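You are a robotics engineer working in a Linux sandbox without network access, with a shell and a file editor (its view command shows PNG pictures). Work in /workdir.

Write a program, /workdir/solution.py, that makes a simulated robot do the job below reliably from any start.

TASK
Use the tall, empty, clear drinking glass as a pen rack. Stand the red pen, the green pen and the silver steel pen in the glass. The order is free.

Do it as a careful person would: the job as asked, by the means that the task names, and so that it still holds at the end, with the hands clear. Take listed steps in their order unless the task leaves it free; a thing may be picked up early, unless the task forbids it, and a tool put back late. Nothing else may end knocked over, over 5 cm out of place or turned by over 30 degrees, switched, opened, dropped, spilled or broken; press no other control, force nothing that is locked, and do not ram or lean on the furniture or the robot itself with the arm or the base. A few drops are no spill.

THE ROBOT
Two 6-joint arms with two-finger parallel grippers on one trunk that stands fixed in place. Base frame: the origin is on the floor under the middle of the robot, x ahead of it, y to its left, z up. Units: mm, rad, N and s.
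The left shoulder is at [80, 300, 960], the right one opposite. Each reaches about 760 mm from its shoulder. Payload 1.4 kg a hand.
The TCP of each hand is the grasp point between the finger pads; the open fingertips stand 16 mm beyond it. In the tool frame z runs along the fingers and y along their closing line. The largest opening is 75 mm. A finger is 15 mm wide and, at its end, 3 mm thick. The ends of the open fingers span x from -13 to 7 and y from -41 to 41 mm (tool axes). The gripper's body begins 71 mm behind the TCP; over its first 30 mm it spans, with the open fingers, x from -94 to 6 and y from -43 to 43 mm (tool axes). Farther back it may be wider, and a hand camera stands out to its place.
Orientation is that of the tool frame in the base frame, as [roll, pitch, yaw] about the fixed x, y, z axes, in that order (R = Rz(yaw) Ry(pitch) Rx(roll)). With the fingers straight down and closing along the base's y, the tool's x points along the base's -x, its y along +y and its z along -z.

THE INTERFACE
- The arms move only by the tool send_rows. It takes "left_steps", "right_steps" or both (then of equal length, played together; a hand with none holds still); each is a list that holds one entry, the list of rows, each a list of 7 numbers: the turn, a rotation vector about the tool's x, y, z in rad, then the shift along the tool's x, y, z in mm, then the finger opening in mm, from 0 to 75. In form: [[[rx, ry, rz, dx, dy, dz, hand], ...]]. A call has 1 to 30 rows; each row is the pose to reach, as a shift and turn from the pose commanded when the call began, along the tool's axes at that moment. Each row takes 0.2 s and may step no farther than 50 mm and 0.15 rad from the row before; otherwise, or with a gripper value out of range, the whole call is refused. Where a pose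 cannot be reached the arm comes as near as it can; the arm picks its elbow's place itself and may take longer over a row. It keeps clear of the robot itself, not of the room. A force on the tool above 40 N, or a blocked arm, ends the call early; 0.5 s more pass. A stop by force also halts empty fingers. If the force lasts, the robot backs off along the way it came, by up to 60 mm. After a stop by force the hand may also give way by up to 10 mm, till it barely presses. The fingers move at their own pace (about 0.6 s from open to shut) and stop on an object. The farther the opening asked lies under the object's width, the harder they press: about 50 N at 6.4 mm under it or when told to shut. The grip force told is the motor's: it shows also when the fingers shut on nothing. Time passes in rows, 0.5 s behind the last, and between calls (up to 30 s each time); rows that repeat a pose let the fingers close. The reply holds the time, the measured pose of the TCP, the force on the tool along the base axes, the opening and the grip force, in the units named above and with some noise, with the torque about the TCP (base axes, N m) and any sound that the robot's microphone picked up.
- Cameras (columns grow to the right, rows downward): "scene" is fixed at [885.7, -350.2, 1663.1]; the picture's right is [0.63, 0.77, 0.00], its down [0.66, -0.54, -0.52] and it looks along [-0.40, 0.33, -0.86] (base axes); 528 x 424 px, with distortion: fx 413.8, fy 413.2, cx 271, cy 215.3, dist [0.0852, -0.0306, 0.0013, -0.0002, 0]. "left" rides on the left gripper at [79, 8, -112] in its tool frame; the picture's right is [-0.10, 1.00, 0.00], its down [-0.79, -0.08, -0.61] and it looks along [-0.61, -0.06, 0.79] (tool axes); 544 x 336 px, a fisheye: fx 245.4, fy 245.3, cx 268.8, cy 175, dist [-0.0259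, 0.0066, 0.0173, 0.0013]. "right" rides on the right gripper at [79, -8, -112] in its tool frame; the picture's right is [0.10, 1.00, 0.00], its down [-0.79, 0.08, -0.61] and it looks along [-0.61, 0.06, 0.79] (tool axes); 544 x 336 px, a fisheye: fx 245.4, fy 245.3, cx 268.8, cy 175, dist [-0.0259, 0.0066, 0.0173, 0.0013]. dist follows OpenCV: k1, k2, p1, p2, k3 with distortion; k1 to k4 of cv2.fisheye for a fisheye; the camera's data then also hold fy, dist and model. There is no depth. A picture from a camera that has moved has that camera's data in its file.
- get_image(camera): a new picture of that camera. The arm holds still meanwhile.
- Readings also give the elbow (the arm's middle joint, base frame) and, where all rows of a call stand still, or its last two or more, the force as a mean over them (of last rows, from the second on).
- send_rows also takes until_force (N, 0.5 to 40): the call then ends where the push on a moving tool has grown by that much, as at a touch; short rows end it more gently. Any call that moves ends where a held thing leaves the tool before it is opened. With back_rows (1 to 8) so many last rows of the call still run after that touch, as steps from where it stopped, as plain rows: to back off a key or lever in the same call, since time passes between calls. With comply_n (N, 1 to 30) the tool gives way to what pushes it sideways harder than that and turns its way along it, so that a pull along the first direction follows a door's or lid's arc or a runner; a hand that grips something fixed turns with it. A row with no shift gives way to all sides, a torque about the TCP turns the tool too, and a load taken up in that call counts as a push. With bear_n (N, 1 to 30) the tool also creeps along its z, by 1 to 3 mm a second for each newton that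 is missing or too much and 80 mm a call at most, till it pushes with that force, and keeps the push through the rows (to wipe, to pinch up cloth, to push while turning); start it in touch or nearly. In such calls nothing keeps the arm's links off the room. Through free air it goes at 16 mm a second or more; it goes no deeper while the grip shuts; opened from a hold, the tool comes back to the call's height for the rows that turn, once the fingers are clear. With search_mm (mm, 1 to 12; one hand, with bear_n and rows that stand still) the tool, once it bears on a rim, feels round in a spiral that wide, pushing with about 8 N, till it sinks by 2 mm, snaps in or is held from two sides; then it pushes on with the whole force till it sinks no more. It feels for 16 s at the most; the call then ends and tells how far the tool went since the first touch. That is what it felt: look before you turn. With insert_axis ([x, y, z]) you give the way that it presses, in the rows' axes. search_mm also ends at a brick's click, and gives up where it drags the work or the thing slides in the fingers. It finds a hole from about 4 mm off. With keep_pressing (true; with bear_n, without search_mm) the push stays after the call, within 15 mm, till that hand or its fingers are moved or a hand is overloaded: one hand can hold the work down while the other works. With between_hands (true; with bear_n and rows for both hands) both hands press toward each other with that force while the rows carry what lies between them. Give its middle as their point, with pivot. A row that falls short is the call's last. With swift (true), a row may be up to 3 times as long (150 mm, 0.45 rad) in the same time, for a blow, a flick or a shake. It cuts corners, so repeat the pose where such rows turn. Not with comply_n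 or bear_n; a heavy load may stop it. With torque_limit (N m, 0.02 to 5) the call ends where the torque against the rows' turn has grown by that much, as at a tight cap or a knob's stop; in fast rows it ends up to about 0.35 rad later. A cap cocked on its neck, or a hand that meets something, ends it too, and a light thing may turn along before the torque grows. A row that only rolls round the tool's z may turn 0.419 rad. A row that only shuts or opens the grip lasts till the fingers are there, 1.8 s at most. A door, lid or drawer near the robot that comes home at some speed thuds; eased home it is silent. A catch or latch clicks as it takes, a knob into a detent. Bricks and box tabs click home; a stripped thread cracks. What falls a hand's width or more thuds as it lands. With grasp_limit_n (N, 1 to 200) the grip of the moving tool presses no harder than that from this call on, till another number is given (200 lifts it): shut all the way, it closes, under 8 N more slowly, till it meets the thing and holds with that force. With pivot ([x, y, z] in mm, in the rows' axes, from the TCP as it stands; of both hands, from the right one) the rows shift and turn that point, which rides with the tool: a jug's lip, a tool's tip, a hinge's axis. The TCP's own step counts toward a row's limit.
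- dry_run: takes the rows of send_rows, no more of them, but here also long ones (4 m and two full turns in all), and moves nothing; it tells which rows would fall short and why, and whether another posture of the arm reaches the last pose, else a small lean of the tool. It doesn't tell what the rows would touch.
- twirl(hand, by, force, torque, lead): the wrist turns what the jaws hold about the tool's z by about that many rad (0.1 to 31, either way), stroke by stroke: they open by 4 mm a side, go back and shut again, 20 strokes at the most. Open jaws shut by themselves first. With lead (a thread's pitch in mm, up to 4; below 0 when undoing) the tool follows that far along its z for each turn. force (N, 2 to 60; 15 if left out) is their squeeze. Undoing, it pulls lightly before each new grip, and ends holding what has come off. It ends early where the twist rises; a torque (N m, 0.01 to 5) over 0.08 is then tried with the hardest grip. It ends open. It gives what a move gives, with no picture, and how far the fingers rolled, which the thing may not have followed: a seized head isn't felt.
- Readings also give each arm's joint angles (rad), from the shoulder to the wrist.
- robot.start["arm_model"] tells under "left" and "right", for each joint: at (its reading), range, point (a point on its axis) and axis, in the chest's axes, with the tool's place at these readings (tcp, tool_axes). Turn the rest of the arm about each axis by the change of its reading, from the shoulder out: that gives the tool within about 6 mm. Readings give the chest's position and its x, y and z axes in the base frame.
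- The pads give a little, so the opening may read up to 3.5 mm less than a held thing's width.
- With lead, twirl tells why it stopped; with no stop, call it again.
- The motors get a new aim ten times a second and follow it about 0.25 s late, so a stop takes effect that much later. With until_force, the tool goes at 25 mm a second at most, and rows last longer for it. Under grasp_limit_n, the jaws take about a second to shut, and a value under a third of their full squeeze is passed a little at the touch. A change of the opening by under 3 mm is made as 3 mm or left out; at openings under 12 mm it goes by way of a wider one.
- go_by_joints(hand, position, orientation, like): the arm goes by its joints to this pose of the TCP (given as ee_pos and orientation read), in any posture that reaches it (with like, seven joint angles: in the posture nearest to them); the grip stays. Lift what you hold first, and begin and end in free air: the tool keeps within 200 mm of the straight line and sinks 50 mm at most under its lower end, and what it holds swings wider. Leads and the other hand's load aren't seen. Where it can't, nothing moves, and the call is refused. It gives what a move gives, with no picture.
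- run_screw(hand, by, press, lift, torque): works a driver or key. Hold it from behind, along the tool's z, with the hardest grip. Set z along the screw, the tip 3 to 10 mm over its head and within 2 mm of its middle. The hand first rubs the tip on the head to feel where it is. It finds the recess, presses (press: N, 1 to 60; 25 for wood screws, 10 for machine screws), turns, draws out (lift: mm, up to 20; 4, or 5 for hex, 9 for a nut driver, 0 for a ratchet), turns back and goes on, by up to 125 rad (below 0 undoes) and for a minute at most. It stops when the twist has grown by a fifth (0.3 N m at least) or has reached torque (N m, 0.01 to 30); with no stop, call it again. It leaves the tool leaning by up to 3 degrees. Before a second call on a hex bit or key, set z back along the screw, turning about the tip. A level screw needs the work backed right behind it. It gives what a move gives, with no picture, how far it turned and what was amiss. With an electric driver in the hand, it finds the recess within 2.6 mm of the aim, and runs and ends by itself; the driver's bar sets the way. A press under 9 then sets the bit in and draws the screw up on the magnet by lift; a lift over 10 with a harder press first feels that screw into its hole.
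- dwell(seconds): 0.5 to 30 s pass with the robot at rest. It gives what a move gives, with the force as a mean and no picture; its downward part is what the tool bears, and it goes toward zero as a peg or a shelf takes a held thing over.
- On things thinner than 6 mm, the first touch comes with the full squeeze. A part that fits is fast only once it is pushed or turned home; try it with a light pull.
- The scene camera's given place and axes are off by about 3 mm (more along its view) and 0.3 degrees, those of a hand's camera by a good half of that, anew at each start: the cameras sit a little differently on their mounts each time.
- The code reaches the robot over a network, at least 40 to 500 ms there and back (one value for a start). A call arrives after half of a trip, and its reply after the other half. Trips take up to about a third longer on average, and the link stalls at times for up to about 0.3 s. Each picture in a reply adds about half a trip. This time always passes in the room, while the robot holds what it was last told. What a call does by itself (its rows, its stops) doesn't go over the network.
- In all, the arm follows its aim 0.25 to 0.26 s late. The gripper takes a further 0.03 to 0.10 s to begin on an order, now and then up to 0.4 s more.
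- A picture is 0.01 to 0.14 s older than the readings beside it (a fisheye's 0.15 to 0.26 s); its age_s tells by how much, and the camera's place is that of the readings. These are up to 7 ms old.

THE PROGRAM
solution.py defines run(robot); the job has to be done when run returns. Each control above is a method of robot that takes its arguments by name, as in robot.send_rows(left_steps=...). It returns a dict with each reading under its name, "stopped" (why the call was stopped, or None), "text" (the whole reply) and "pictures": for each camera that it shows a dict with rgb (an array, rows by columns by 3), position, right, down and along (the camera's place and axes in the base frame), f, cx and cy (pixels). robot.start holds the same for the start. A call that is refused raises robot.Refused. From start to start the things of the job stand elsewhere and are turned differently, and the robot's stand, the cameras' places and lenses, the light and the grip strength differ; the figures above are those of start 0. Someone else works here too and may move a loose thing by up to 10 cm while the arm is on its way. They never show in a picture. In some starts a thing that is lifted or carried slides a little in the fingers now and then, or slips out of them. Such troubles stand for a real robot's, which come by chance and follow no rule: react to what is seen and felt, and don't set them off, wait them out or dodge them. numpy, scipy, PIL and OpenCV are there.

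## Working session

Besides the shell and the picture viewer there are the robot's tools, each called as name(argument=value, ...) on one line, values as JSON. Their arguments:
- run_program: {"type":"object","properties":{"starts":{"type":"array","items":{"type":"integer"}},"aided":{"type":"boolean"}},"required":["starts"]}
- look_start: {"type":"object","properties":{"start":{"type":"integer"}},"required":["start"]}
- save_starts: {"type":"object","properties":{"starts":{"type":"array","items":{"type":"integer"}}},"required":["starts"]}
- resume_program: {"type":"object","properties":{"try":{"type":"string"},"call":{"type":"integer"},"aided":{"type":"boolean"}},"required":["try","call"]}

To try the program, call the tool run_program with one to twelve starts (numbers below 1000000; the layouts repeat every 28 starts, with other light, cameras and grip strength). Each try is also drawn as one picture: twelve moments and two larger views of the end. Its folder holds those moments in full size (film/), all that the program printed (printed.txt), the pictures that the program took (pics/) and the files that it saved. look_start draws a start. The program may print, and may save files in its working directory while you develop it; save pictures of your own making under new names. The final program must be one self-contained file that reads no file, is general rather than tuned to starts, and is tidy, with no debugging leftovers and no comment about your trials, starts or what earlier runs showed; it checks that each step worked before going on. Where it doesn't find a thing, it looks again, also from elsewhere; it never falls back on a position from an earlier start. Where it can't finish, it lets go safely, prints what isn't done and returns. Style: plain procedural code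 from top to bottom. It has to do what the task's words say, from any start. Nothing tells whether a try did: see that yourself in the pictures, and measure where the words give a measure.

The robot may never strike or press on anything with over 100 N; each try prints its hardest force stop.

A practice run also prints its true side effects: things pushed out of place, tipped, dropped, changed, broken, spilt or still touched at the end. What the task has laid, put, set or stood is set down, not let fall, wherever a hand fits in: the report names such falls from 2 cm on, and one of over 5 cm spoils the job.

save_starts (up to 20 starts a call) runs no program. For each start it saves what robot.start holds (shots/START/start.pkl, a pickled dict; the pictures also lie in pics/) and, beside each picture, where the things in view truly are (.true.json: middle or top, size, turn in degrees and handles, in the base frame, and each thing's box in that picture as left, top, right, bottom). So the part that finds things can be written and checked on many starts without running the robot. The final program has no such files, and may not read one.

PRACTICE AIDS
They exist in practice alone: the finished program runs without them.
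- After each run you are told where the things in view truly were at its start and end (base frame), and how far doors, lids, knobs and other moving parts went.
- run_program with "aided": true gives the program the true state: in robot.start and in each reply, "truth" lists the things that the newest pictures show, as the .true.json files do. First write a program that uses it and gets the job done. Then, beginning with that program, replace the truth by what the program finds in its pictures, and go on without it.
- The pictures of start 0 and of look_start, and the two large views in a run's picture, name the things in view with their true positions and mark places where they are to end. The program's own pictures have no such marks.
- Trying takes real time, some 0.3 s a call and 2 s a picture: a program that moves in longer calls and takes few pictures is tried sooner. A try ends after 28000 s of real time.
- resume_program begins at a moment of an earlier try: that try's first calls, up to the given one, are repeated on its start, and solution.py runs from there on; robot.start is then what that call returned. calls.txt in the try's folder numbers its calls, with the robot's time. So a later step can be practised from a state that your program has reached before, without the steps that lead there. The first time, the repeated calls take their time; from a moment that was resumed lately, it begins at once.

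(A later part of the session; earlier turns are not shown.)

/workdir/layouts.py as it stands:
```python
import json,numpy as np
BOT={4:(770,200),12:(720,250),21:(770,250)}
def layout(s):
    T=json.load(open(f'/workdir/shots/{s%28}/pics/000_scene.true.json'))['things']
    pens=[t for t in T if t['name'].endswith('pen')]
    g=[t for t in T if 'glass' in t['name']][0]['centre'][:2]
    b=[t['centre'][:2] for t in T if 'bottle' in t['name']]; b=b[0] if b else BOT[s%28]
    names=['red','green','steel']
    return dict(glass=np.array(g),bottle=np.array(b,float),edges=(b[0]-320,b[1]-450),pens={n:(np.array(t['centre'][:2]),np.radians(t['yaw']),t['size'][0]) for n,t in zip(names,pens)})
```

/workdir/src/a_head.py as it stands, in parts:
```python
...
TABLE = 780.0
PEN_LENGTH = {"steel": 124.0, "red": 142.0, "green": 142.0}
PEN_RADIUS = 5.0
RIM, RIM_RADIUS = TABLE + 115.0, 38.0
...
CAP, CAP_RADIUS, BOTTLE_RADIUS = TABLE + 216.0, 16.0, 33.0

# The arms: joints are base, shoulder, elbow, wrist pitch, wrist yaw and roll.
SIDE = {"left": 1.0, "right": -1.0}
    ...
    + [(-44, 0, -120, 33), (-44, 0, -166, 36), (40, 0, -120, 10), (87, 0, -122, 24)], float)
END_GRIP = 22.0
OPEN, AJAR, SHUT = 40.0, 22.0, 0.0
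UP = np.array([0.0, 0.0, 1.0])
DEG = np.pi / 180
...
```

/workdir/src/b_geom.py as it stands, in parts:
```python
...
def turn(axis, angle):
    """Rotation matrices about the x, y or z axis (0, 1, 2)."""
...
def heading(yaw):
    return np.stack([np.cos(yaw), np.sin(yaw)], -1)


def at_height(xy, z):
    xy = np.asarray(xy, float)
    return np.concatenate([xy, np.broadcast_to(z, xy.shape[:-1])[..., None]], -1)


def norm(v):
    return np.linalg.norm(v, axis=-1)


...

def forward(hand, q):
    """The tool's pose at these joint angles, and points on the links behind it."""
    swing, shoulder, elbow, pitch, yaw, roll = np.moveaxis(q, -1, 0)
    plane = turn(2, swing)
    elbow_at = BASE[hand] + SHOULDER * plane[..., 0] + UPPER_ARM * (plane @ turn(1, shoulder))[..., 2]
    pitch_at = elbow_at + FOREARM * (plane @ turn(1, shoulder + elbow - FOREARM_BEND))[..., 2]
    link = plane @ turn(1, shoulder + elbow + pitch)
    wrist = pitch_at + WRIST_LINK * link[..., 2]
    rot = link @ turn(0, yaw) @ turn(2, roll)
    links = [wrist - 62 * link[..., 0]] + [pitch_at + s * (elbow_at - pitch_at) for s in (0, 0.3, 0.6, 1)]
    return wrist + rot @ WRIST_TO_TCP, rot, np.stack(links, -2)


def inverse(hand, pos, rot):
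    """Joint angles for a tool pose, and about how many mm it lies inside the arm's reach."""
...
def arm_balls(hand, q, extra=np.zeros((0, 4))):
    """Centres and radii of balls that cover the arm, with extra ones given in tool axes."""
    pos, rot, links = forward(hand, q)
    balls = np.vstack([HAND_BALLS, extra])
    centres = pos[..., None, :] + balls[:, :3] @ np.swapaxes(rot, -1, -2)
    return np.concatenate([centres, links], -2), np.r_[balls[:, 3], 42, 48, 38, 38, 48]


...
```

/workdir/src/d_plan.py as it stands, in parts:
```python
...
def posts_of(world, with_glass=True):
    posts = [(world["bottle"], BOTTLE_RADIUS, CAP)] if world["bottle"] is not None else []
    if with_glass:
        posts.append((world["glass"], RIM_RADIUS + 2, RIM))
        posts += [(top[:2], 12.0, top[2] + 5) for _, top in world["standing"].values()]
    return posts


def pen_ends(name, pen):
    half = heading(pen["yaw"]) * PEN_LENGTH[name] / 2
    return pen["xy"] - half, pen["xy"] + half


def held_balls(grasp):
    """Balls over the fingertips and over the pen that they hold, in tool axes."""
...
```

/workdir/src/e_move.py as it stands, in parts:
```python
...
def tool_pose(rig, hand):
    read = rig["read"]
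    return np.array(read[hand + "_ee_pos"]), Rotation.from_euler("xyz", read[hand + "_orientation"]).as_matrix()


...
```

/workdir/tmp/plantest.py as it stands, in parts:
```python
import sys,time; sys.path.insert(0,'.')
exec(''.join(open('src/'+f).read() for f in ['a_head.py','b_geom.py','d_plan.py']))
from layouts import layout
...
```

View /workdir/tmp/m1.png

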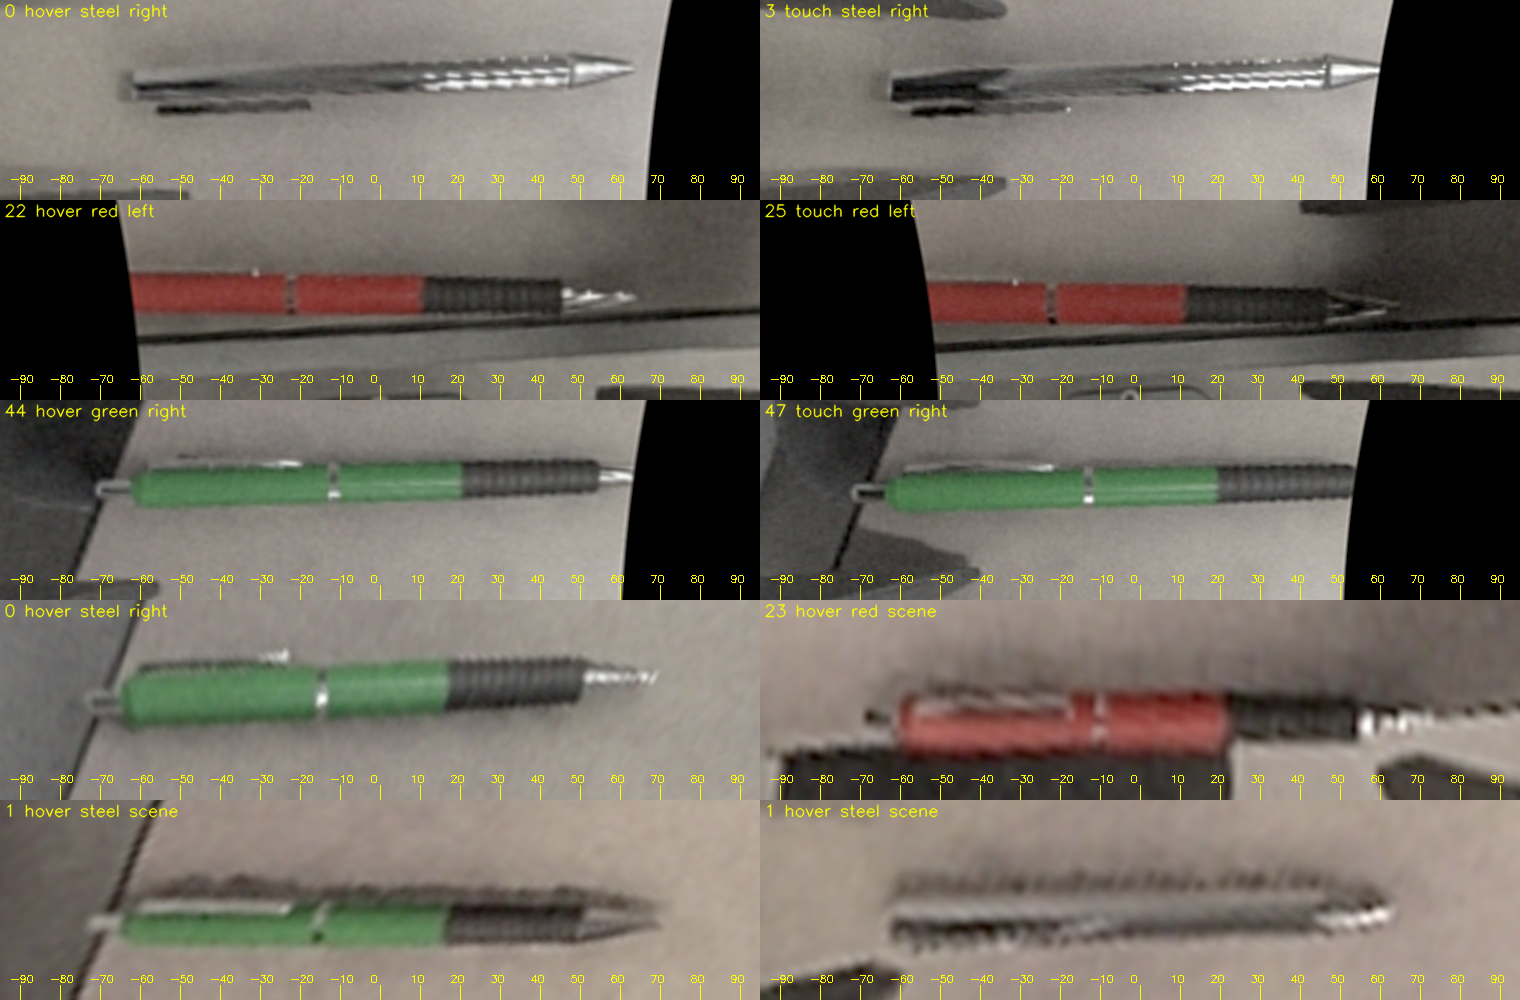

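```bash
cd /workdir/src; cat > c_vision.py <<'E'
# ---------------------------------------------------------------- seeing

def camera_axes(cam):
    return np.array([cam["right"], cam["down"], cam["along"]], float)


def project(cam, points):
    """Pixel positions of points in the base frame."""
    x, y, z = np.moveaxis((points - cam["position"]) @ camera_axes(cam).T, -1, 0)
    k = cam["dist"]
    if cam["model"] == "fisheye":
        off_axis = np.hypot(x, y) + 1e-9
        angle = np.arctan2(off_axis, z)
        scale = angle * np.polyval([k[3], k[2], k[1], k[0], 1], angle**2) / off_axis
        u, v = x * scale, y * scale
    else:
        x, y = x / np.maximum(z, 1), y / np.maximum(z, 1)
        r2 = np.minimum(x * x + y * y, 1.2)
        scale = np.polyval([k[4], k[1], k[0], 1], r2)
        u = x * scale + 2 * k[2] * x * y + k[3] * (r2 + 2 * x * x)
        v = y * scale + 2 * k[3] * x * y + k[2] * (r2 + 2 * y * y)
    return np.stack([cam["cx"] + cam["f"] * u, cam["cy"] + cam["fy"] * v], -1)


def turned_camera(cam, rotation_vector):
    axes = Rotation.from_rotvec(rotation_vector).apply(camera_axes(cam))
    return {**cam, "right": axes[0], "down": axes[1], "along": axes[2]}


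def blot(cam, mask, points, grow=0):
    """Clear the mask over the outline of these points."""
    outline = cv2.convexHull(np.clip(project(cam, points), -2000, 2000).astype(np.int32))
    cv2.fillConvexPoly(mask, outline, 0)
    cv2.polylines(mask, [outline], True, 0, 2 * grow + 1)


def circle(xy, radius, z, count=24):
    return at_height(xy + radius * heading(np.arange(count) * 2 * np.pi / count), z)


def prepare(cam, camera, read):
    """Add to a picture its log colours and a mask of where the robot does not hide the room."""
    rows, columns = np.indices(cam["rgb"].shape[:2])
    clear = np.ones(rows.shape, np.uint8)
    if cam["model"] == "fisheye":
        clear[np.hypot(columns - cam["cx"], rows - cam["cy"]) > 1.1 * cam["f"]] = 0
    for hand in SIDE:
        pos, rot = pose_in(read, hand)
        if hand == camera:
            for side in (-1, 1):
                finger = FINGER * [1, side, 1] + [0, side * read[hand + "_opening"] / 2, 0]
                blot(cam, clear, pos + finger @ rot.T, grow=4)
            blot(cam, clear, pos + PALM @ rot.T, grow=4)
        else:
            for centre, radius in zip(*arm_balls(hand, inverse(hand, pos, rot)[0], held_balls(None))):
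                if (centre - cam["position"]) @ cam["along"] > radius:
                    blot(cam, clear, centre + circle(0, radius + 10, 0, 12) @ camera_axes(cam))
    colours = np.log(cv2.GaussianBlur(cam["rgb"].astype(np.float32), (0, 0), 0.6) + 12)
    return {**cam, "colours": colours, "clear": clear}


def sample(cam, picture, points):
    """A picture's values at a grid of points in the base frame."""
    pixels = project(cam, points).astype(np.float32)
    return cv2.remap(picture, pixels[..., 0], pixels[..., 1], cv2.INTER_LINEAR)


def plane_grid(centre, along, across, reach, step):
    """Points on a plane, with columns along one direction and rows across it."""
    a, b = (np.arange(-(r // step), r // step + 1) * step for r in np.broadcast_to(reach, 2))
    return centre + a[None, :, None] * along + b[:, None, None] * across


def level_grid(xy, z, reach, step, yaw=0.0):
    return plane_grid(at_height(xy, z), *turn(2, yaw).T[:2], reach, step)


def shifted(picture, columns, rows):
    """The picture's values so many columns and rows farther on."""
    move = np.float32([[1, 0, -columns], [0, 1, -rows]])
    return cv2.warpAffine(picture, move, picture.shape[1::-1], borderMode=cv2.BORDER_REPLICATE)


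def stretch_mean(values, start, end, step):
    """The mean of each row from start to end mm farther along it."""
    return shifted(cv2.blur(values, (int((end - start) / step) | 1, 1)), (start + end) / 2 / step, 0)


def peak(scores, grid):
    best = np.unravel_index(np.argmax(scores), scores.shape)
    return grid[best], float(scores[best])


def find_corner(cam):
    """The table's near and right edge: the last long straight lines on the way onto its top."""
    def last_line(centre, yaw, reach):
        grid = level_grid(centre, TABLE, reach, 2.0, yaw)
        grey, clear = sample(cam, cam["colours"], grid).mean(-1), sample(cam, cam["clear"], grid)
        clear = cv2.erode(clear, np.ones((5, 5), np.uint8)) > 0
        slope = np.ma.array(abs(shifted(grey, 1, 0) - shifted(grey, -1, 0)), mask=~clear)
        strength = np.where(clear.sum(0) > 40, np.ma.median(slope, 0).filled(0), 0)
        lines = np.flatnonzero(strength > max(0.05, 0.3 * strength.max()))
        return grid[0, lines[-1]] if len(lines) else None

    near = last_line(np.array([430.0, 90.0]), 0.0, (130, 270))
    right = None if near is None else last_line(np.array([near[0] + 200, -270.0]), np.pi / 2, (150, 190))
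    return None if right is None else np.array([near[0], right[1]])


def find_bottle(cam):
    """The bottle's place, from its round yellow cap, and how well that matched."""
    grid = level_grid(WORK_CENTRE + [100, 0], CAP - 7, (250, WORK_REACH[1]), 2.0)
    colours = sample(cam, cam["colours"], grid)
    yellow = np.clip((colours[..., :2].min(-1) - colours[..., 2] - 0.25) / 0.25, 0, 1)
    radius = norm(np.indices((35, 35)).T - 17) * 2.0
    disc, surround = radius < CAP_RADIUS, abs(radius - CAP_RADIUS - 12) < 5
    point, score = peak(cv2.filter2D(yellow, -1, disc / disc.sum() - surround / surround.sum()), grid)
    return point[:2], score


def find_glass(cam, xy, reach):
    """The glass's place near xy, from the thin bright ring of its rim, and how well that matched."""
    step = 1.25
    grid = level_grid(xy, RIM, np.add(reach, RIM_RADIUS + 8), step)
    grey = sample(cam, cam["colours"], grid).mean(-1)
    clear = cv2.erode(sample(cam, cam["clear"], grid), np.ones((7, 7), np.uint8))
    scores = np.zeros_like(grey)
    ways = heading(np.arange(24) * np.pi / 24)
    for way in ways:
        inner, outer = shifted(grey, *way * -4 / step), shifted(grey, *way * 4 / step)
        ridge = np.tanh((grey - (inner + outer) / 2 - 0.3 * abs(inner - outer)) / 0.04) * clear
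        for side in (-1, 1):
            scores += shifted(np.maximum(ridge, -0.3), *side * way * (RIM_RADIUS - 1) / step) / (2 * len(ways))
    point, score = peak(np.where((abs(grid[..., :2] - xy) <= reach).all(-1), scores, -1), grid)
    return point[:2], score


def bar_evidence(colours, clear, step):
    """How much each place stands out from both its sides across the rows: at all, in red, in green."""
    sides = [colours - shifted(colours, 0, side * 12 / step) for side in (-1, 1)]
    redder = [side[..., 0] - side[..., 1] for side in sides]
    evidence = {"any": np.minimum(*[np.sqrt((side * side).mean(-1)) for side in sides]) / 0.14,
                "red": np.minimum(*redder) / 0.3, "green": -np.maximum(*redder) / 0.2}
    return {kind: cv2.blur(np.tanh(np.maximum(value, 0)) * clear, (1, int(9 / step) | 1))
            for kind, value in evidence.items()}


def pen_scores(name, evidence, step):
    """How well a pen along the rows fits with its middle at each place: point forward, and backward."""
    def mean(values, start, end):
        return [stretch_mean(values, start, end, step), stretch_mean(values, -end, -start, step)]

    if name == "steel":
        body = evidence["any"] - 1.5 * (evidence["red"] + evidence["green"])
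        body -= 0.5 * (shifted(evidence["any"], 0, -20 / step) + shifted(evidence["any"], 0, 20 / step))
        parts = [(1.0, body, -60, 60), (-0.2, evidence["any"], -90, -62), (-0.2, evidence["any"], 62, 90)]
    else:
        barrel = evidence[name]
        parts = [(0.75, barrel, -62, 20), (0.25, evidence["any"] - barrel, 20, 54), (-0.3, barrel, -92, -62),
                 (-0.2, barrel, 20, 54)]
    return sum(weight * np.array(mean(values, start, end)) for weight, values, start, end in parts)


def find_pens(cam, names, xy, reach, yaws, step, allowed=None):
    """The best match for each named pen lying within reach of xy, as its middle, yaw and score."""
    found = {name: {"score": -np.inf} for name in names}
    for yaw in yaws:
        grid = level_grid(xy, TABLE + PEN_RADIUS, np.add(reach, [95, 35]), step, yaw)
        evidence = bar_evidence(sample(cam, cam["colours"], grid), sample(cam, cam["clear"], grid), step)
        inside = (abs((grid - grid.mean((0, 1))) @ turn(2, yaw))[..., :2] <= reach).all(-1)
        if allowed is not None:
            inside &= allowed(grid[..., :2])
        for name in names:
            for flip, scores in zip((0, np.pi), pen_scores(name, evidence, step)):
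                point, score = peak(np.where(inside, scores, -1), grid)
                if score > found[name]["score"]:
                    found[name] = {"xy": point[:2], "yaw": yaw + flip, "score": score}
    return found


def refine_pen(cam, name, pen):
    return find_pens(cam, [name], pen["xy"], 12, pen["yaw"] + np.arange(-5, 6) * DEG, 1.0)[name]


def behind_posts(cam, world):
    """The picture with the glass and the bottle masked out."""
    clear = cam["clear"].copy()
    for xy, radius, top in posts_of(world):
        blot(cam, clear, np.vstack([circle(xy, radius + 2, TABLE), circle(xy, radius + 2, top)]))
    return {**cam, "clear": clear}


def search_table(cam, world, names):
    """Those of the named pens that a picture shows lying on the table."""
    def on_table(xy):
        return (xy > world["corner"] - 5).all(-1) & (abs(xy - WORK_CENTRE) < WORK_REACH).all(-1)

    cam = behind_posts(cam, world)
    found = find_pens(cam, names, WORK_CENTRE, norm(WORK_REACH), np.arange(0, 180, 5) * DEG, 2.5, on_table)
    found = {name: refine_pen(cam, name, pen) for name, pen in found.items()}
    return {name: pen for name, pen in found.items() if pen["score"] > PEN_MATCH}


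E
python3 - <<'E'
import re
s=open('a_head.py').read()
s=s.replace('''END_GRIP = 22.0
''','''FINGER = np.array([(7, 0, 16), (7, 3, 16), (-13, 0, 16), (6, 20, -37), (6, 25, -64), (6, 0, -64),
                   (-94, 0, -58), (-94, 25, -58)], float)
PALM = np.array([(x, y, z) for x in (-94, 6) for y in (-60, 0, 60) for z in (-58, -150)], float)
END_GRIP = 22.0
''').replace('''# The arms:''','''WORK_CENTRE, WORK_REACH = np.array([590.0, 30.0]), np.array([280.0, 440.0])
PEN_MATCH = -1

# The arms:''')
open('a_head.py','w').write(s)
s=open('b_geom.py').read()
s=s.replace('''def forward(hand, q):''','''def pose_in(read, hand):
    return np.array(read[hand + "_ee_pos"]), Rotation.from_euler("xyz", read[hand + "_orientation"]).as_matrix()


def forward(hand, q):''')
open('b_geom.py','w').write(s)
s=open('e_move.py').read()
s=s.replace('''    read = rig["read"]
    return np.array(read[hand + "_ee_pos"]), Rotation.from_euler("xyz", read[hand + "_orientation"]).as_matrix()
''','''    return pose_in(rig["read"], hand)
''')
open('e_move.py','w').write(s)
E
cd ..; cat > lib.py <<'E'
import pickle,time,sys,json,glob,os,re
exec(''.join(open('/workdir/src/'+f).read() for f in ['a_head.py','b_geom.py','c_vision.py','d_plan.py']))
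from layouts import layout
from montage import montage
from cam import big,draw
np.set_printoptions(suppress=True,precision=2,linewidth=200)
E
cat > tmp/vistest.py <<'E'
import sys; sys.path.insert(0,'.')
from lib import *
from multiprocessing import Pool
cv2.setNumThreads(1)
def one(s):
    d=pickle.load(open(f'shots/{s}/start.pkl','rb')); L=layout(s); t=time.time()
    cam=prepare(d['pictures']['scene'],'scene',d)
    co=find_corner(cam); b,bs=find_bottle(cam); g,gs=find_glass(cam,WORK_CENTRE+[60,0],WORK_REACH)
    c2=dict(cam); c2['clear']=cam['clear'].copy(); blot(cam,c2['clear'],circle(g,45,RIM)); g2,gs2=find_glass(c2,WORK_CENTRE+[60,0],WORK_REACH)
    w=dict(glass=g,bottle=b if bs>0.5 else None,corner=co if co is not None else np.array(L['edges']),standing={})
    o='%3d corner %s bottle %s %.2f glass %s %.2f/%.2f'%(s,None if co is None else (co-L['edges']).astype(int),(b-L['bottle']).astype(int),bs,(g-L['glass']).astype(int),gs,gs2)
    P=search_table(cam,w,list(PEN_LENGTH))
    c2=dict(cam); c2['clear']=cam['clear'].copy()
    for n,p in P.items():
        e=pen_ends(n,p); blot(cam,c2['clear'],at_height(np.array(e),785),grow=6)
    P2=search_table(c2,w,list(PEN_LENGTH))
    for n,p in P.items():
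        xy,yaw,_=L['pens'][n]; o+=' %s %s %d %.2f/%.2f'%(n[0],(p['xy']-xy).astype(int),((p['yaw']-yaw)/DEG+90)%(360 if n!='steel' else 180)-90,p['score'],P2[n]['score'])
    return o+' %.0fs'%(time.time()-t)
if __name__=='__main__':
    with Pool(2) as p:
        for o in p.imap(one,map(int,sys.argv[1:])): print(o,flush=True)
E
export OMP_NUM_THREADS=1 OPENBLAS_NUM_THREADS=1; python3 tmp/vistest.py $(seq 0 39)
```

```text
  0 corner [4 0] bottle [-6 -8] 0.71 glass [-4 -2] 0.63/0.41 s [ -3 150] 9 0.47/0.48 r [-7 -6] 1 0.83/0.52 g [-4 -4] -1 0.85/0.46 7s
  1 corner [6 2] bottle [-2  2] 0.93 glass [-2  1] 0.49/0.36 s [ 114 -168] 75 0.51/0.55 r [-3  1] 1 0.86/0.48 g [-1 -1] 1 0.84/0.35 7s
  2 corner [8 6] bottle [-2  0] 1.00 glass [-3  1] 0.99/0.25 s [225 141] 19 0.50/0.42 r [-5  2] -4 0.84/0.22 g [-5  0] -2 0.86/0.30 7s
  3 corner [14  2] bottle [4 0] 1.00 glass [ 3 -1] 0.96/0.22 s [ 131 -148] 23 0.43/0.46 r [ 2 -3] 0 0.88/0.21 g [ 3 -4] -1 0.82/0.26 8s
  4 corner [8 6] bottle [0 4] 0.97 glass [0 4] 0.58/0.34 s [ 4 -2] -2 0.60/0.54 r [-5  7] 0 0.84/0.51 g [-4  2] 0 0.83/0.35 7s
  5 corner [ 2 10] bottle [-4  2] 0.97 glass [-6  5] 0.63/0.31 s [ -12 -128] 67 0.53/0.48 r [-7 10] -3 0.75/0.53 g [-7  6] -1 0.82/0.61 7s
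  6 corner [12  6] bottle [2 0] 0.97 glass [0 2] 0.66/0.39 s [ 194 -237] 60 0.58/0.53 r [-1  3] -2 0.87/0.25 g [-1  0] 1 0.85/0.58 7s
  7 corner [12  8] bottle [2 2] 0.95 glass [0 1] 0.74/0.24 s [ 190 -299] 60 0.42/0.40 r [2 2] 0 0.92/0.22 g [1 0] 0 0.86/0.26 7s
  8 corner [12 10] bottle [2 4] 0.98 glass [ 22 271] 0.33/0.33 s [ 2 -4] 0 0.53/0.36 r [1 5] 0 0.82/0.54 g [0 4] 0 0.86/0.46 6s
  9 corner [8 4] bottle [-4 -6] 0.91 glass [-4  0] 0.76/0.33 s [ 0 -7] 1 0.62/0.50 r [-3 -3] 1 0.87/0.51 g [-3 -2] 1 0.82/0.36 7s
 10 corner [10  2] bottle [ 2 -6] 0.68 glass [0 0] 0.48/0.47 s [139 111] -37 0.58/0.52 r [0 1] -2 0.86/0.24 g [-1 -2] 0 0.85/0.26 7s
 11 corner [12 14] bottle [4 6] 0.94 glass [2 9] 0.54/0.30 s [ -36 -130] -63 0.50/0.60 r [ 2 12] -3 0.72/0.49 g [3 8] 2 0.84/0.59 7s
 12 corner [14  2] bottle [ 2 -8] 0.92 glass [ 0 -3] 0.78/0.40 s [ 6 -6] 1 0.58/0.44 r [ 2 -3] -3 0.73/0.50 g [ 2 -1] 0 0.83/0.40 6s
 13 corner [10 14] bottle [ 0 10] 0.94 glass [ 0 11] 0.42/0.35 s [ 95 -10] -17 0.45/0.43 r [-2 14] -1 0.82/0.54 g [ 0 10] -2 0.80/0.35 7s
 14 corner [ 0 -2] bottle [-4 -2] 0.98 glass [-7 -2] 0.78/0.39 s [108 -49] -28 0.51/0.54 r [-10  -2] -3 0.65/0.24 g [-6 -6] 1 0.86/0.27 6s
 15 corner [10  4] bottle [ 2 -6] 0.59 glass [-2  0] 0.38/0.37 s [ 214 -350] -9 0.38/0.34 r [-3  0] 0 0.83/0.49 g [0 0] 0 0.84/0.50 6s
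 16 corner [12  8] bottle [2 4] 1.00 glass [2 2] 0.91/0.36 s [ 79 -89] 24 0.55/0.33 r [-1  3] 0 0.91/0.23 g [1 0] 0 0.85/0.24 6s
 17 corner [10  6] bottle [ -8 -12] 0.35 glass [0 1] 0.35/0.26 s [ 4 -5] -2 0.56/0.50 r [-3  1] 1 0.85/0.24 g [-1  0] 1 0.85/0.38 6s
 18 corner [6 6] bottle [-4  6] 0.88 glass [-2  5] 0.58/0.34 s [142 209] 86 0.57/0.59 r [-1  7] -3 0.80/0.49 g [-3  3] -2 0.85/0.35 6s
 19 corner [8 6] bottle [-2 -4] 0.96 glass [-3  1] 0.73/0.37 s [ 0 -3] 1 0.58/0.42 r [-5  4] 0 0.84/0.50 g [-3  0] 0 0.81/0.31 7s
 20 corner [8 6] bottle [64  0] 0.75 glass [71 54] 0.29/0.28 s [ 0 -2] -2 0.58/0.48 r [-1  2] -4 0.75/0.30 g [-2  0] 2 0.83/0.30 6s
 21 corner [8 8] bottle [-4  0] 0.98 glass [-2  0] 0.97/0.37 s [-107 -303] -61 0.61/0.45 r [ 0 -2] 0 0.89/0.42 g [-2  2] 1 0.75/0.37 7s
 22 corner [12  4] bottle [4 0] 1.00 glass [3 0] 0.89/0.30 s [ -5 248] -11 0.43/0.36 r [1 0] -3 0.86/0.24 g [0 0] 1 0.83/0.28 7s
 23 corner [22  2] bottle [12 -6] 0.95 glass [ 7 -1] 0.63/0.35 s [14 -8] -1 0.63/0.42 r [ 8 -2] 1 0.87/0.32 g [ 6 -2] 1 0.85/0.46 7s
 24 corner [12  8] bottle [2 0] 0.95 glass [1 3] 0.95/0.28 s [ -14 -313] -14 0.47/0.42 r [-46  13] 188 0.34/0.26 g [-2  3] 0 0.80/0.58 7s
 25 corner [ 0 -2] bottle [-6 -2] 0.96 glass [-7 -3] 0.71/0.41 s [   7 -345] 63 0.36/0.33 r [-8 -1] 0 0.88/0.52 g [-8 -6] 1 0.85/0.51 7s
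 26 corner [10  6] bottle [2 0] 0.47 glass [-1  3] 0.75/0.47 s [ 0 -4] 0 0.56/0.54 r [0 2] 1 0.87/0.48 g [-3  1] -2 0.84/0.39 7s
 27 corner [6 2] bottle [-4 -8] 0.94 glass [-3 -2] 0.35/0.24 s [ 241 -344] -71 0.53/0.52 r [-13   0] 0 0.79/0.51 g [-4 -2] -3 0.83/0.65 7s
 28 corner [14  2] bottle [ 2 -6] 0.65 glass [3 0] 0.66/0.37 s [  4 151] 10 0.48/0.50 r [ 2 -3] 1 0.84/0.53 g [ 1 -2] 0 0.85/0.34 7s
 29 corner None bottle [ 2 -2] 0.90 glass [0 0] 0.72/0.23 s [  39 -345] 77 0.51/0.45 r [ 0 -1] 0 0.85/0.55 g [ 0 -3] 1 0.83/0.40 7s
 30 corner [10  8] bottle [ 0 -2] 0.69 glass [-1  4] 0.75/0.42 s [6 0] 2 0.56/0.44 r [-2  5] -2 0.84/0.57 g [-2  3] -2 0.85/0.48 7s
 31 corner [8 2] bottle [-2 -4] 0.96 glass [-1 -4] 0.95/0.30 s [-11 142] -47 0.50/0.43 r [ 0 -6] 0 0.86/0.45 g [-2 -5] 1 0.83/0.46 7s
 32 corner [16  2] bottle [ 6 -4] 0.97 glass [ 4 -1] 0.32/0.31 s [  -6 -243] 35 0.57/0.38 r [ 3 -1] 0 0.83/0.54 g [ 2 -2] 0 0.87/0.48 7s
 33 corner [10  6] bottle [2 6] 0.90 glass [0 4] 0.41/0.24 s [   5 -134] 70 0.54/0.36 r [1 7] -3 0.66/0.51 g [1 2] -2 0.76/0.42 7s
 34 corner [10  4] bottle [ 0 -2] 0.92 glass [0 0] 0.53/0.29 s [ 172 -147] 66 0.45/0.39 r [-3  2] -1 0.85/0.49 g [-2 -2] 1 0.82/0.36 7s
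 35 corner [6 6] bottle [-6 -6] 0.98 glass [ 16 185] 0.32/0.29 s [ 147 -386] -37 0.43/0.50 r [-3  1] -1 0.83/0.52 g [-4  1] -1 0.86/0.43 7s
 36 corner [6 2] bottle [-2 -6] 0.91 glass [-5 -1] 0.65/0.35 s [-1 -9] 0 0.74/0.51 r [-7 -2] 0 0.84/0.51 g [-6 -2] 0 0.84/0.35 7s
 37 corner [6 6] bottle [0 0] 0.76 glass [-2  3] 0.93/0.51 s [273 351] 47 0.55/0.54 r [-2  1] 1 0.91/0.27 g [-4  0] 1 0.83/0.33 7s
 38 corner [2 4] bottle [-4  0] 0.88 glass [-7  1] 0.58/0.37 s [135 121] -39 0.56/0.56 r [-5  3] -4 0.81/0.47 g [-12   0] 0 0.80/0.42 7s
 39 corner [4 2] bottle [-4 -4] 0.92 glass [-4 -1] 0.90/0.36 s [130 272] 84 0.54/0.53 r [-4  0] -4 0.79/0.25 g [-1 -3] 2 0.85/0.54 7s
```

```bash
cd /workdir && ls -la . src tmp runs && cat src/a_head.py src/b_geom.py
```

```text
.:
total 104
drwxr-xr-x  8 agent agent  4096 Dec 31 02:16 .
drwxr-xr-x 22 root  root   4096 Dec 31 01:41 ..
-rw-r--r--  1 agent agent  2059 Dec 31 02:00 cam.py
-rw-r--r--  1 agent agent  1490 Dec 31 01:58 exp1.py
-rw-r--r--  1 agent agent  1297 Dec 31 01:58 exp_base.py
-rw-r--r--  1 agent agent  2049 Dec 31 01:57 kin.py
-rw-r--r--  1 agent agent  1725 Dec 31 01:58 kin_core.py
-rw-r--r--  1 agent agent   587 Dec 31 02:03 layouts.py
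-rw-r--r--  1 agent agent   287 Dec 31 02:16 lib.py
-rw-r--r--  1 agent agent   646 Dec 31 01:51 montage.py
drwxr-xr-x  2 agent agent  4096 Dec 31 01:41 pics
-rw-r--r--  1 agent agent  4232 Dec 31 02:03 plan0.py
drwxr-xr-x  5 agent agent  4096 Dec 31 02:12 runs
drwxr-xr-x 42 agent agent  4096 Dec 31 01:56 shots
-rw-r--r--  1 agent agent   627 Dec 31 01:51 show_truth.py
-rw-r--r--  1 agent agent   413 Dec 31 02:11 showlog.py
-rw-r--r--  1 agent agent 20812 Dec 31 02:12 solution.py
drwxr-xr-x  2 agent agent  4096 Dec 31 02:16 src
drwxr-xr-x  3 agent agent  4096 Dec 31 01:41 start0
drwxr-xr-x  2 agent agent  4096 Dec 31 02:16 tmp

runs:
total 20
drwxr-xr-x 5 agent agent 4096 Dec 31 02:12 .
drwxr-xr-x 8 agent agent 4096 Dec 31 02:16 ..
drwxr-xr-x 4 agent agent 4096 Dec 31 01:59 003_start0
drwxr-xr-x 4 agent agent 4096 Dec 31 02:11 004_start2
drwxr-xr-x 4 agent agent 4096 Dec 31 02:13 005_start15

src:
total 60
drwxr-xr-x 2 agent agent 4096 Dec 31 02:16 .
drwxr-xr-x 8 agent agent 4096 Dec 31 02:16 ..
-rw-r--r-- 1 agent agent 2128 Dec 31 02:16 a_head.py
-rw-r--r-- 1 agent agent 3758 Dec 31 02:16 b_geom.py
-rw-r--r-- 1 agent agent 9764 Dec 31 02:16 c_vision.py
-rw-r--r-- 1 agent agent 8691 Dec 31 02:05 d_plan.py
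-rw-r--r-- 1 agent agent 3348 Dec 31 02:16 e_move.py
-rw-r--r-- 1 agent agent 5696 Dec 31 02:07 t_aided1.py
-rw-r--r-- 1 agent agent 1833 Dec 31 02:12 t_sysid.py
-rw-r--r-- 1 agent agent  835 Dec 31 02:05 x_dev.py

tmp:
total 2836
drwxr-xr-x 2 agent agent    4096 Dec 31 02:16 .
drwxr-xr-x 8 agent agent    4096 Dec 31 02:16 ..
-rw-r--r-- 1 agent agent    1394 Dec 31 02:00 handview.py
-rw-r--r-- 1 agent agent 1339885 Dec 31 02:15 m1.png
-rw-r--r-- 1 agent agent 1526078 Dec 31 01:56 m2.png
-rw-r--r-- 1 agent agent     680 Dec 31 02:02 ortho.py
-rw-r--r-- 1 agent agent    1109 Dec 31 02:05 plantest.py
-rw-r--r-- 1 agent agent    1415 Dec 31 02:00 pnp.py
-rw-r--r-- 1 agent agent     578 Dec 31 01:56 tab.py
-rw-r--r-- 1 agent agent    1381 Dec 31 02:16 vistest.py
"""Stand the red, the green and the steel pen in the drinking glass.

A pen is pinched near one end, swung upright, lowered to the floor of the glass and let go.
One that lies out of reach of that grasp is first laid down nearer to the robot.
Units are mm and rad, in the base frame unless a comment says otherwise.
"""
import cv2
import numpy as np
from scipy.spatial.transform import Rotation

# The things of the job.
TABLE = 780.0
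PEN_LENGTH = {"steel": 124.0, "red": 142.0, "green": 142.0}
PEN_RADIUS = 5.0
RIM, RIM_RADIUS = TABLE + 115.0, 38.0
FLOOR, FOOT_RADIUS = TABLE + 10.0, 31.0
CAP, CAP_RADIUS, BOTTLE_RADIUS = TABLE + 216.0, 16.0, 33.0

WORK_CENTRE, WORK_REACH = np.array([590.0, 30.0]), np.array([280.0, 440.0])
PEN_MATCH = -1

# The arms: joints are base, shoulder, elbow, wrist pitch, wrist yaw and roll.
SIDE = {"left": 1.0, "right": -1.0}
BASE = {"left": np.array([60.0, 300.0, 960.0]), "right": np.array([60.0, -300.0, 960.0])}
SHOULDER, UPPER_ARM, FOREARM, FOREARM_BEND, WRIST_LINK = 20.0, 264.0, 252.2, 0.2402, 74.0
WRIST_TO_TCP = np.array([44.0, 0.0, 166.3])
JOINT_LOW = np.array([-1.6, -1.4, 0.24, -1.536, -1.536, -2.059])
JOINT_HIGH = np.array([1.6, 2.059, 3.0, 1.536, 1.536, 2.059])

# The hand, in tool axes: where a pen's axis crosses the pads, and balls (x, y, z, r) that cover it.
PINCH = np.array([0.0, 0.0, 10.5])
HAND_BALLS = np.array(
    [(x, side * y, z, r) for side in (-1, 1) for x, y, z, r in
     [(-8, 18, -20, 14), (-32, 18, -38, 15), (-3, 30, -55, 10), (-45, 30, -58, 12),
      (-84, 30, -62, 10), (-4, 33, -88, 12), (-84, 33, -88, 12)]]
    + [(-44, 0, -120, 33), (-44, 0, -166, 36), (40, 0, -120, 10), (87, 0, -122, 24)], float)
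FINGER = np.array([(7, 0, 16), (7, 3, 16), (-13, 0, 16), (6, 20, -37), (6, 25, -64), (6, 0, -64),
                   (-94, 0, -58), (-94, 25, -58)], float)
PALM = np.array([(x, y, z) for x in (-94, 6) for y in (-60, 0, 60) for z in (-58, -150)], float)
END_GRIP = 22.0
OPEN, AJAR, SHUT = 40.0, 22.0, 0.0
UP = np.array([0.0, 0.0, 1.0])
DEG = np.pi / 180


class Setback(Exception):
    """A step did not work, and the job has to be looked at afresh."""


# ---------------------------------------------------------------- geometry

def turn(axis, angle):
    """Rotation matrices about the x, y or z axis (0, 1, 2)."""
    angle = np.asarray(angle, float)
    i, j = (axis + 1) % 3, (axis + 2) % 3
    rot = np.zeros(angle.shape + (3, 3))
    rot[..., axis, axis] = 1
    rot[..., i, i] = rot[..., j, j] = np.cos(angle)
    rot[..., j, i] = np.sin(angle)
    rot[..., i, j] = -np.sin(angle)
    return rot


def heading(yaw):
    return np.stack([np.cos(yaw), np.sin(yaw)], -1)


def at_height(xy, z):
    xy = np.asarray(xy, float)
    return np.concatenate([xy, np.broadcast_to(z, xy.shape[:-1])[..., None]], -1)


def norm(v):
    return np.linalg.norm(v, axis=-1)


def combinations(*values):
    return [g.ravel() for g in np.meshgrid(*values, indexing="ij")]


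def gap_to_segment(points, a, b):
    share = np.clip((points - a) @ (b - a) / ((b - a) @ (b - a)), 0, 1)
    return norm(points - a - share[..., None] * (b - a))


def pose_in(read, hand):
    return np.array(read[hand + "_ee_pos"]), Rotation.from_euler("xyz", read[hand + "_orientation"]).as_matrix()


def forward(hand, q):
    """The tool's pose at these joint angles, and points on the links behind it."""
    swing, shoulder, elbow, pitch, yaw, roll = np.moveaxis(q, -1, 0)
    plane = turn(2, swing)
    elbow_at = BASE[hand] + SHOULDER * plane[..., 0] + UPPER_ARM * (plane @ turn(1, shoulder))[..., 2]
    pitch_at = elbow_at + FOREARM * (plane @ turn(1, shoulder + elbow - FOREARM_BEND))[..., 2]
    link = plane @ turn(1, shoulder + elbow + pitch)
    wrist = pitch_at + WRIST_LINK * link[..., 2]
    rot = link @ turn(0, yaw) @ turn(2, roll)
    links = [wrist - 62 * link[..., 0]] + [pitch_at + s * (elbow_at - pitch_at) for s in (0, 0.3, 0.6, 1)]
    return wrist + rot @ WRIST_TO_TCP, rot, np.stack(links, -2)


def inverse(hand, pos, rot):
    """Joint angles for a tool pose, and about how many mm it lies inside the arm's reach."""
    wrist = pos - rot @ WRIST_TO_TCP - BASE[hand]
    swing = np.arctan2(wrist[..., 1], wrist[..., 0])
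    local = turn(2, -swing) @ rot
    slope = np.arctan2(local[..., 0, 2], local[..., 2, 2]) % (2 * np.pi)
    yaw = -np.arcsin(np.clip(local[..., 1, 2], -1, 1))
    roll = np.arctan2(local[..., 1, 0], local[..., 1, 1])
    out = norm(wrist[..., :2]) - SHOULDER - WRIST_LINK * np.sin(slope)
    up = wrist[..., 2] - WRIST_LINK * np.cos(slope)
    span = np.hypot(out, up)
    bend = np.arccos(np.clip((span**2 - UPPER_ARM**2 - FOREARM**2) / (2 * UPPER_ARM * FOREARM), -1, 1))
    shoulder = np.arctan2(out, up) - np.arctan2(FOREARM * np.sin(bend), UPPER_ARM + FOREARM * np.cos(bend))
    elbow = bend + FOREARM_BEND
    q = np.stack([swing, shoulder, elbow, slope - shoulder - elbow, yaw, roll], -1)
    joint_room = 150 * np.minimum(q - JOINT_LOW, JOINT_HIGH - q).min(-1)
    return q, np.minimum(joint_room, UPPER_ARM + FOREARM - span)


def arm_balls(hand, q, extra=np.zeros((0, 4))):
    """Centres and radii of balls that cover the arm, with extra ones given in tool axes."""
    pos, rot, links = forward(hand, q)
    balls = np.vstack([HAND_BALLS, extra])
    centres = pos[..., None, :] + balls[:, :3] @ np.swapaxes(rot, -1, -2)
    return np.concatenate([centres, links], -2), np.r_[balls[:, 3], 42, 48, 38, 38, 48]


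def clearance(centres, radii, posts):
    """Least gap from the balls to the table and to upright posts (xy, radius, top)."""
    gap = centres[..., 2] - TABLE
    for xy, radius, top in posts:
        beside, above = norm(centres[..., :2] - xy) - radius, centres[..., 2] - top
        outside = np.hypot(np.maximum(beside, 0), np.maximum(above, 0))
        gap = np.minimum(gap, outside + np.minimum(np.maximum(beside, above), 0))
    return (gap - radii).min(-1)
```

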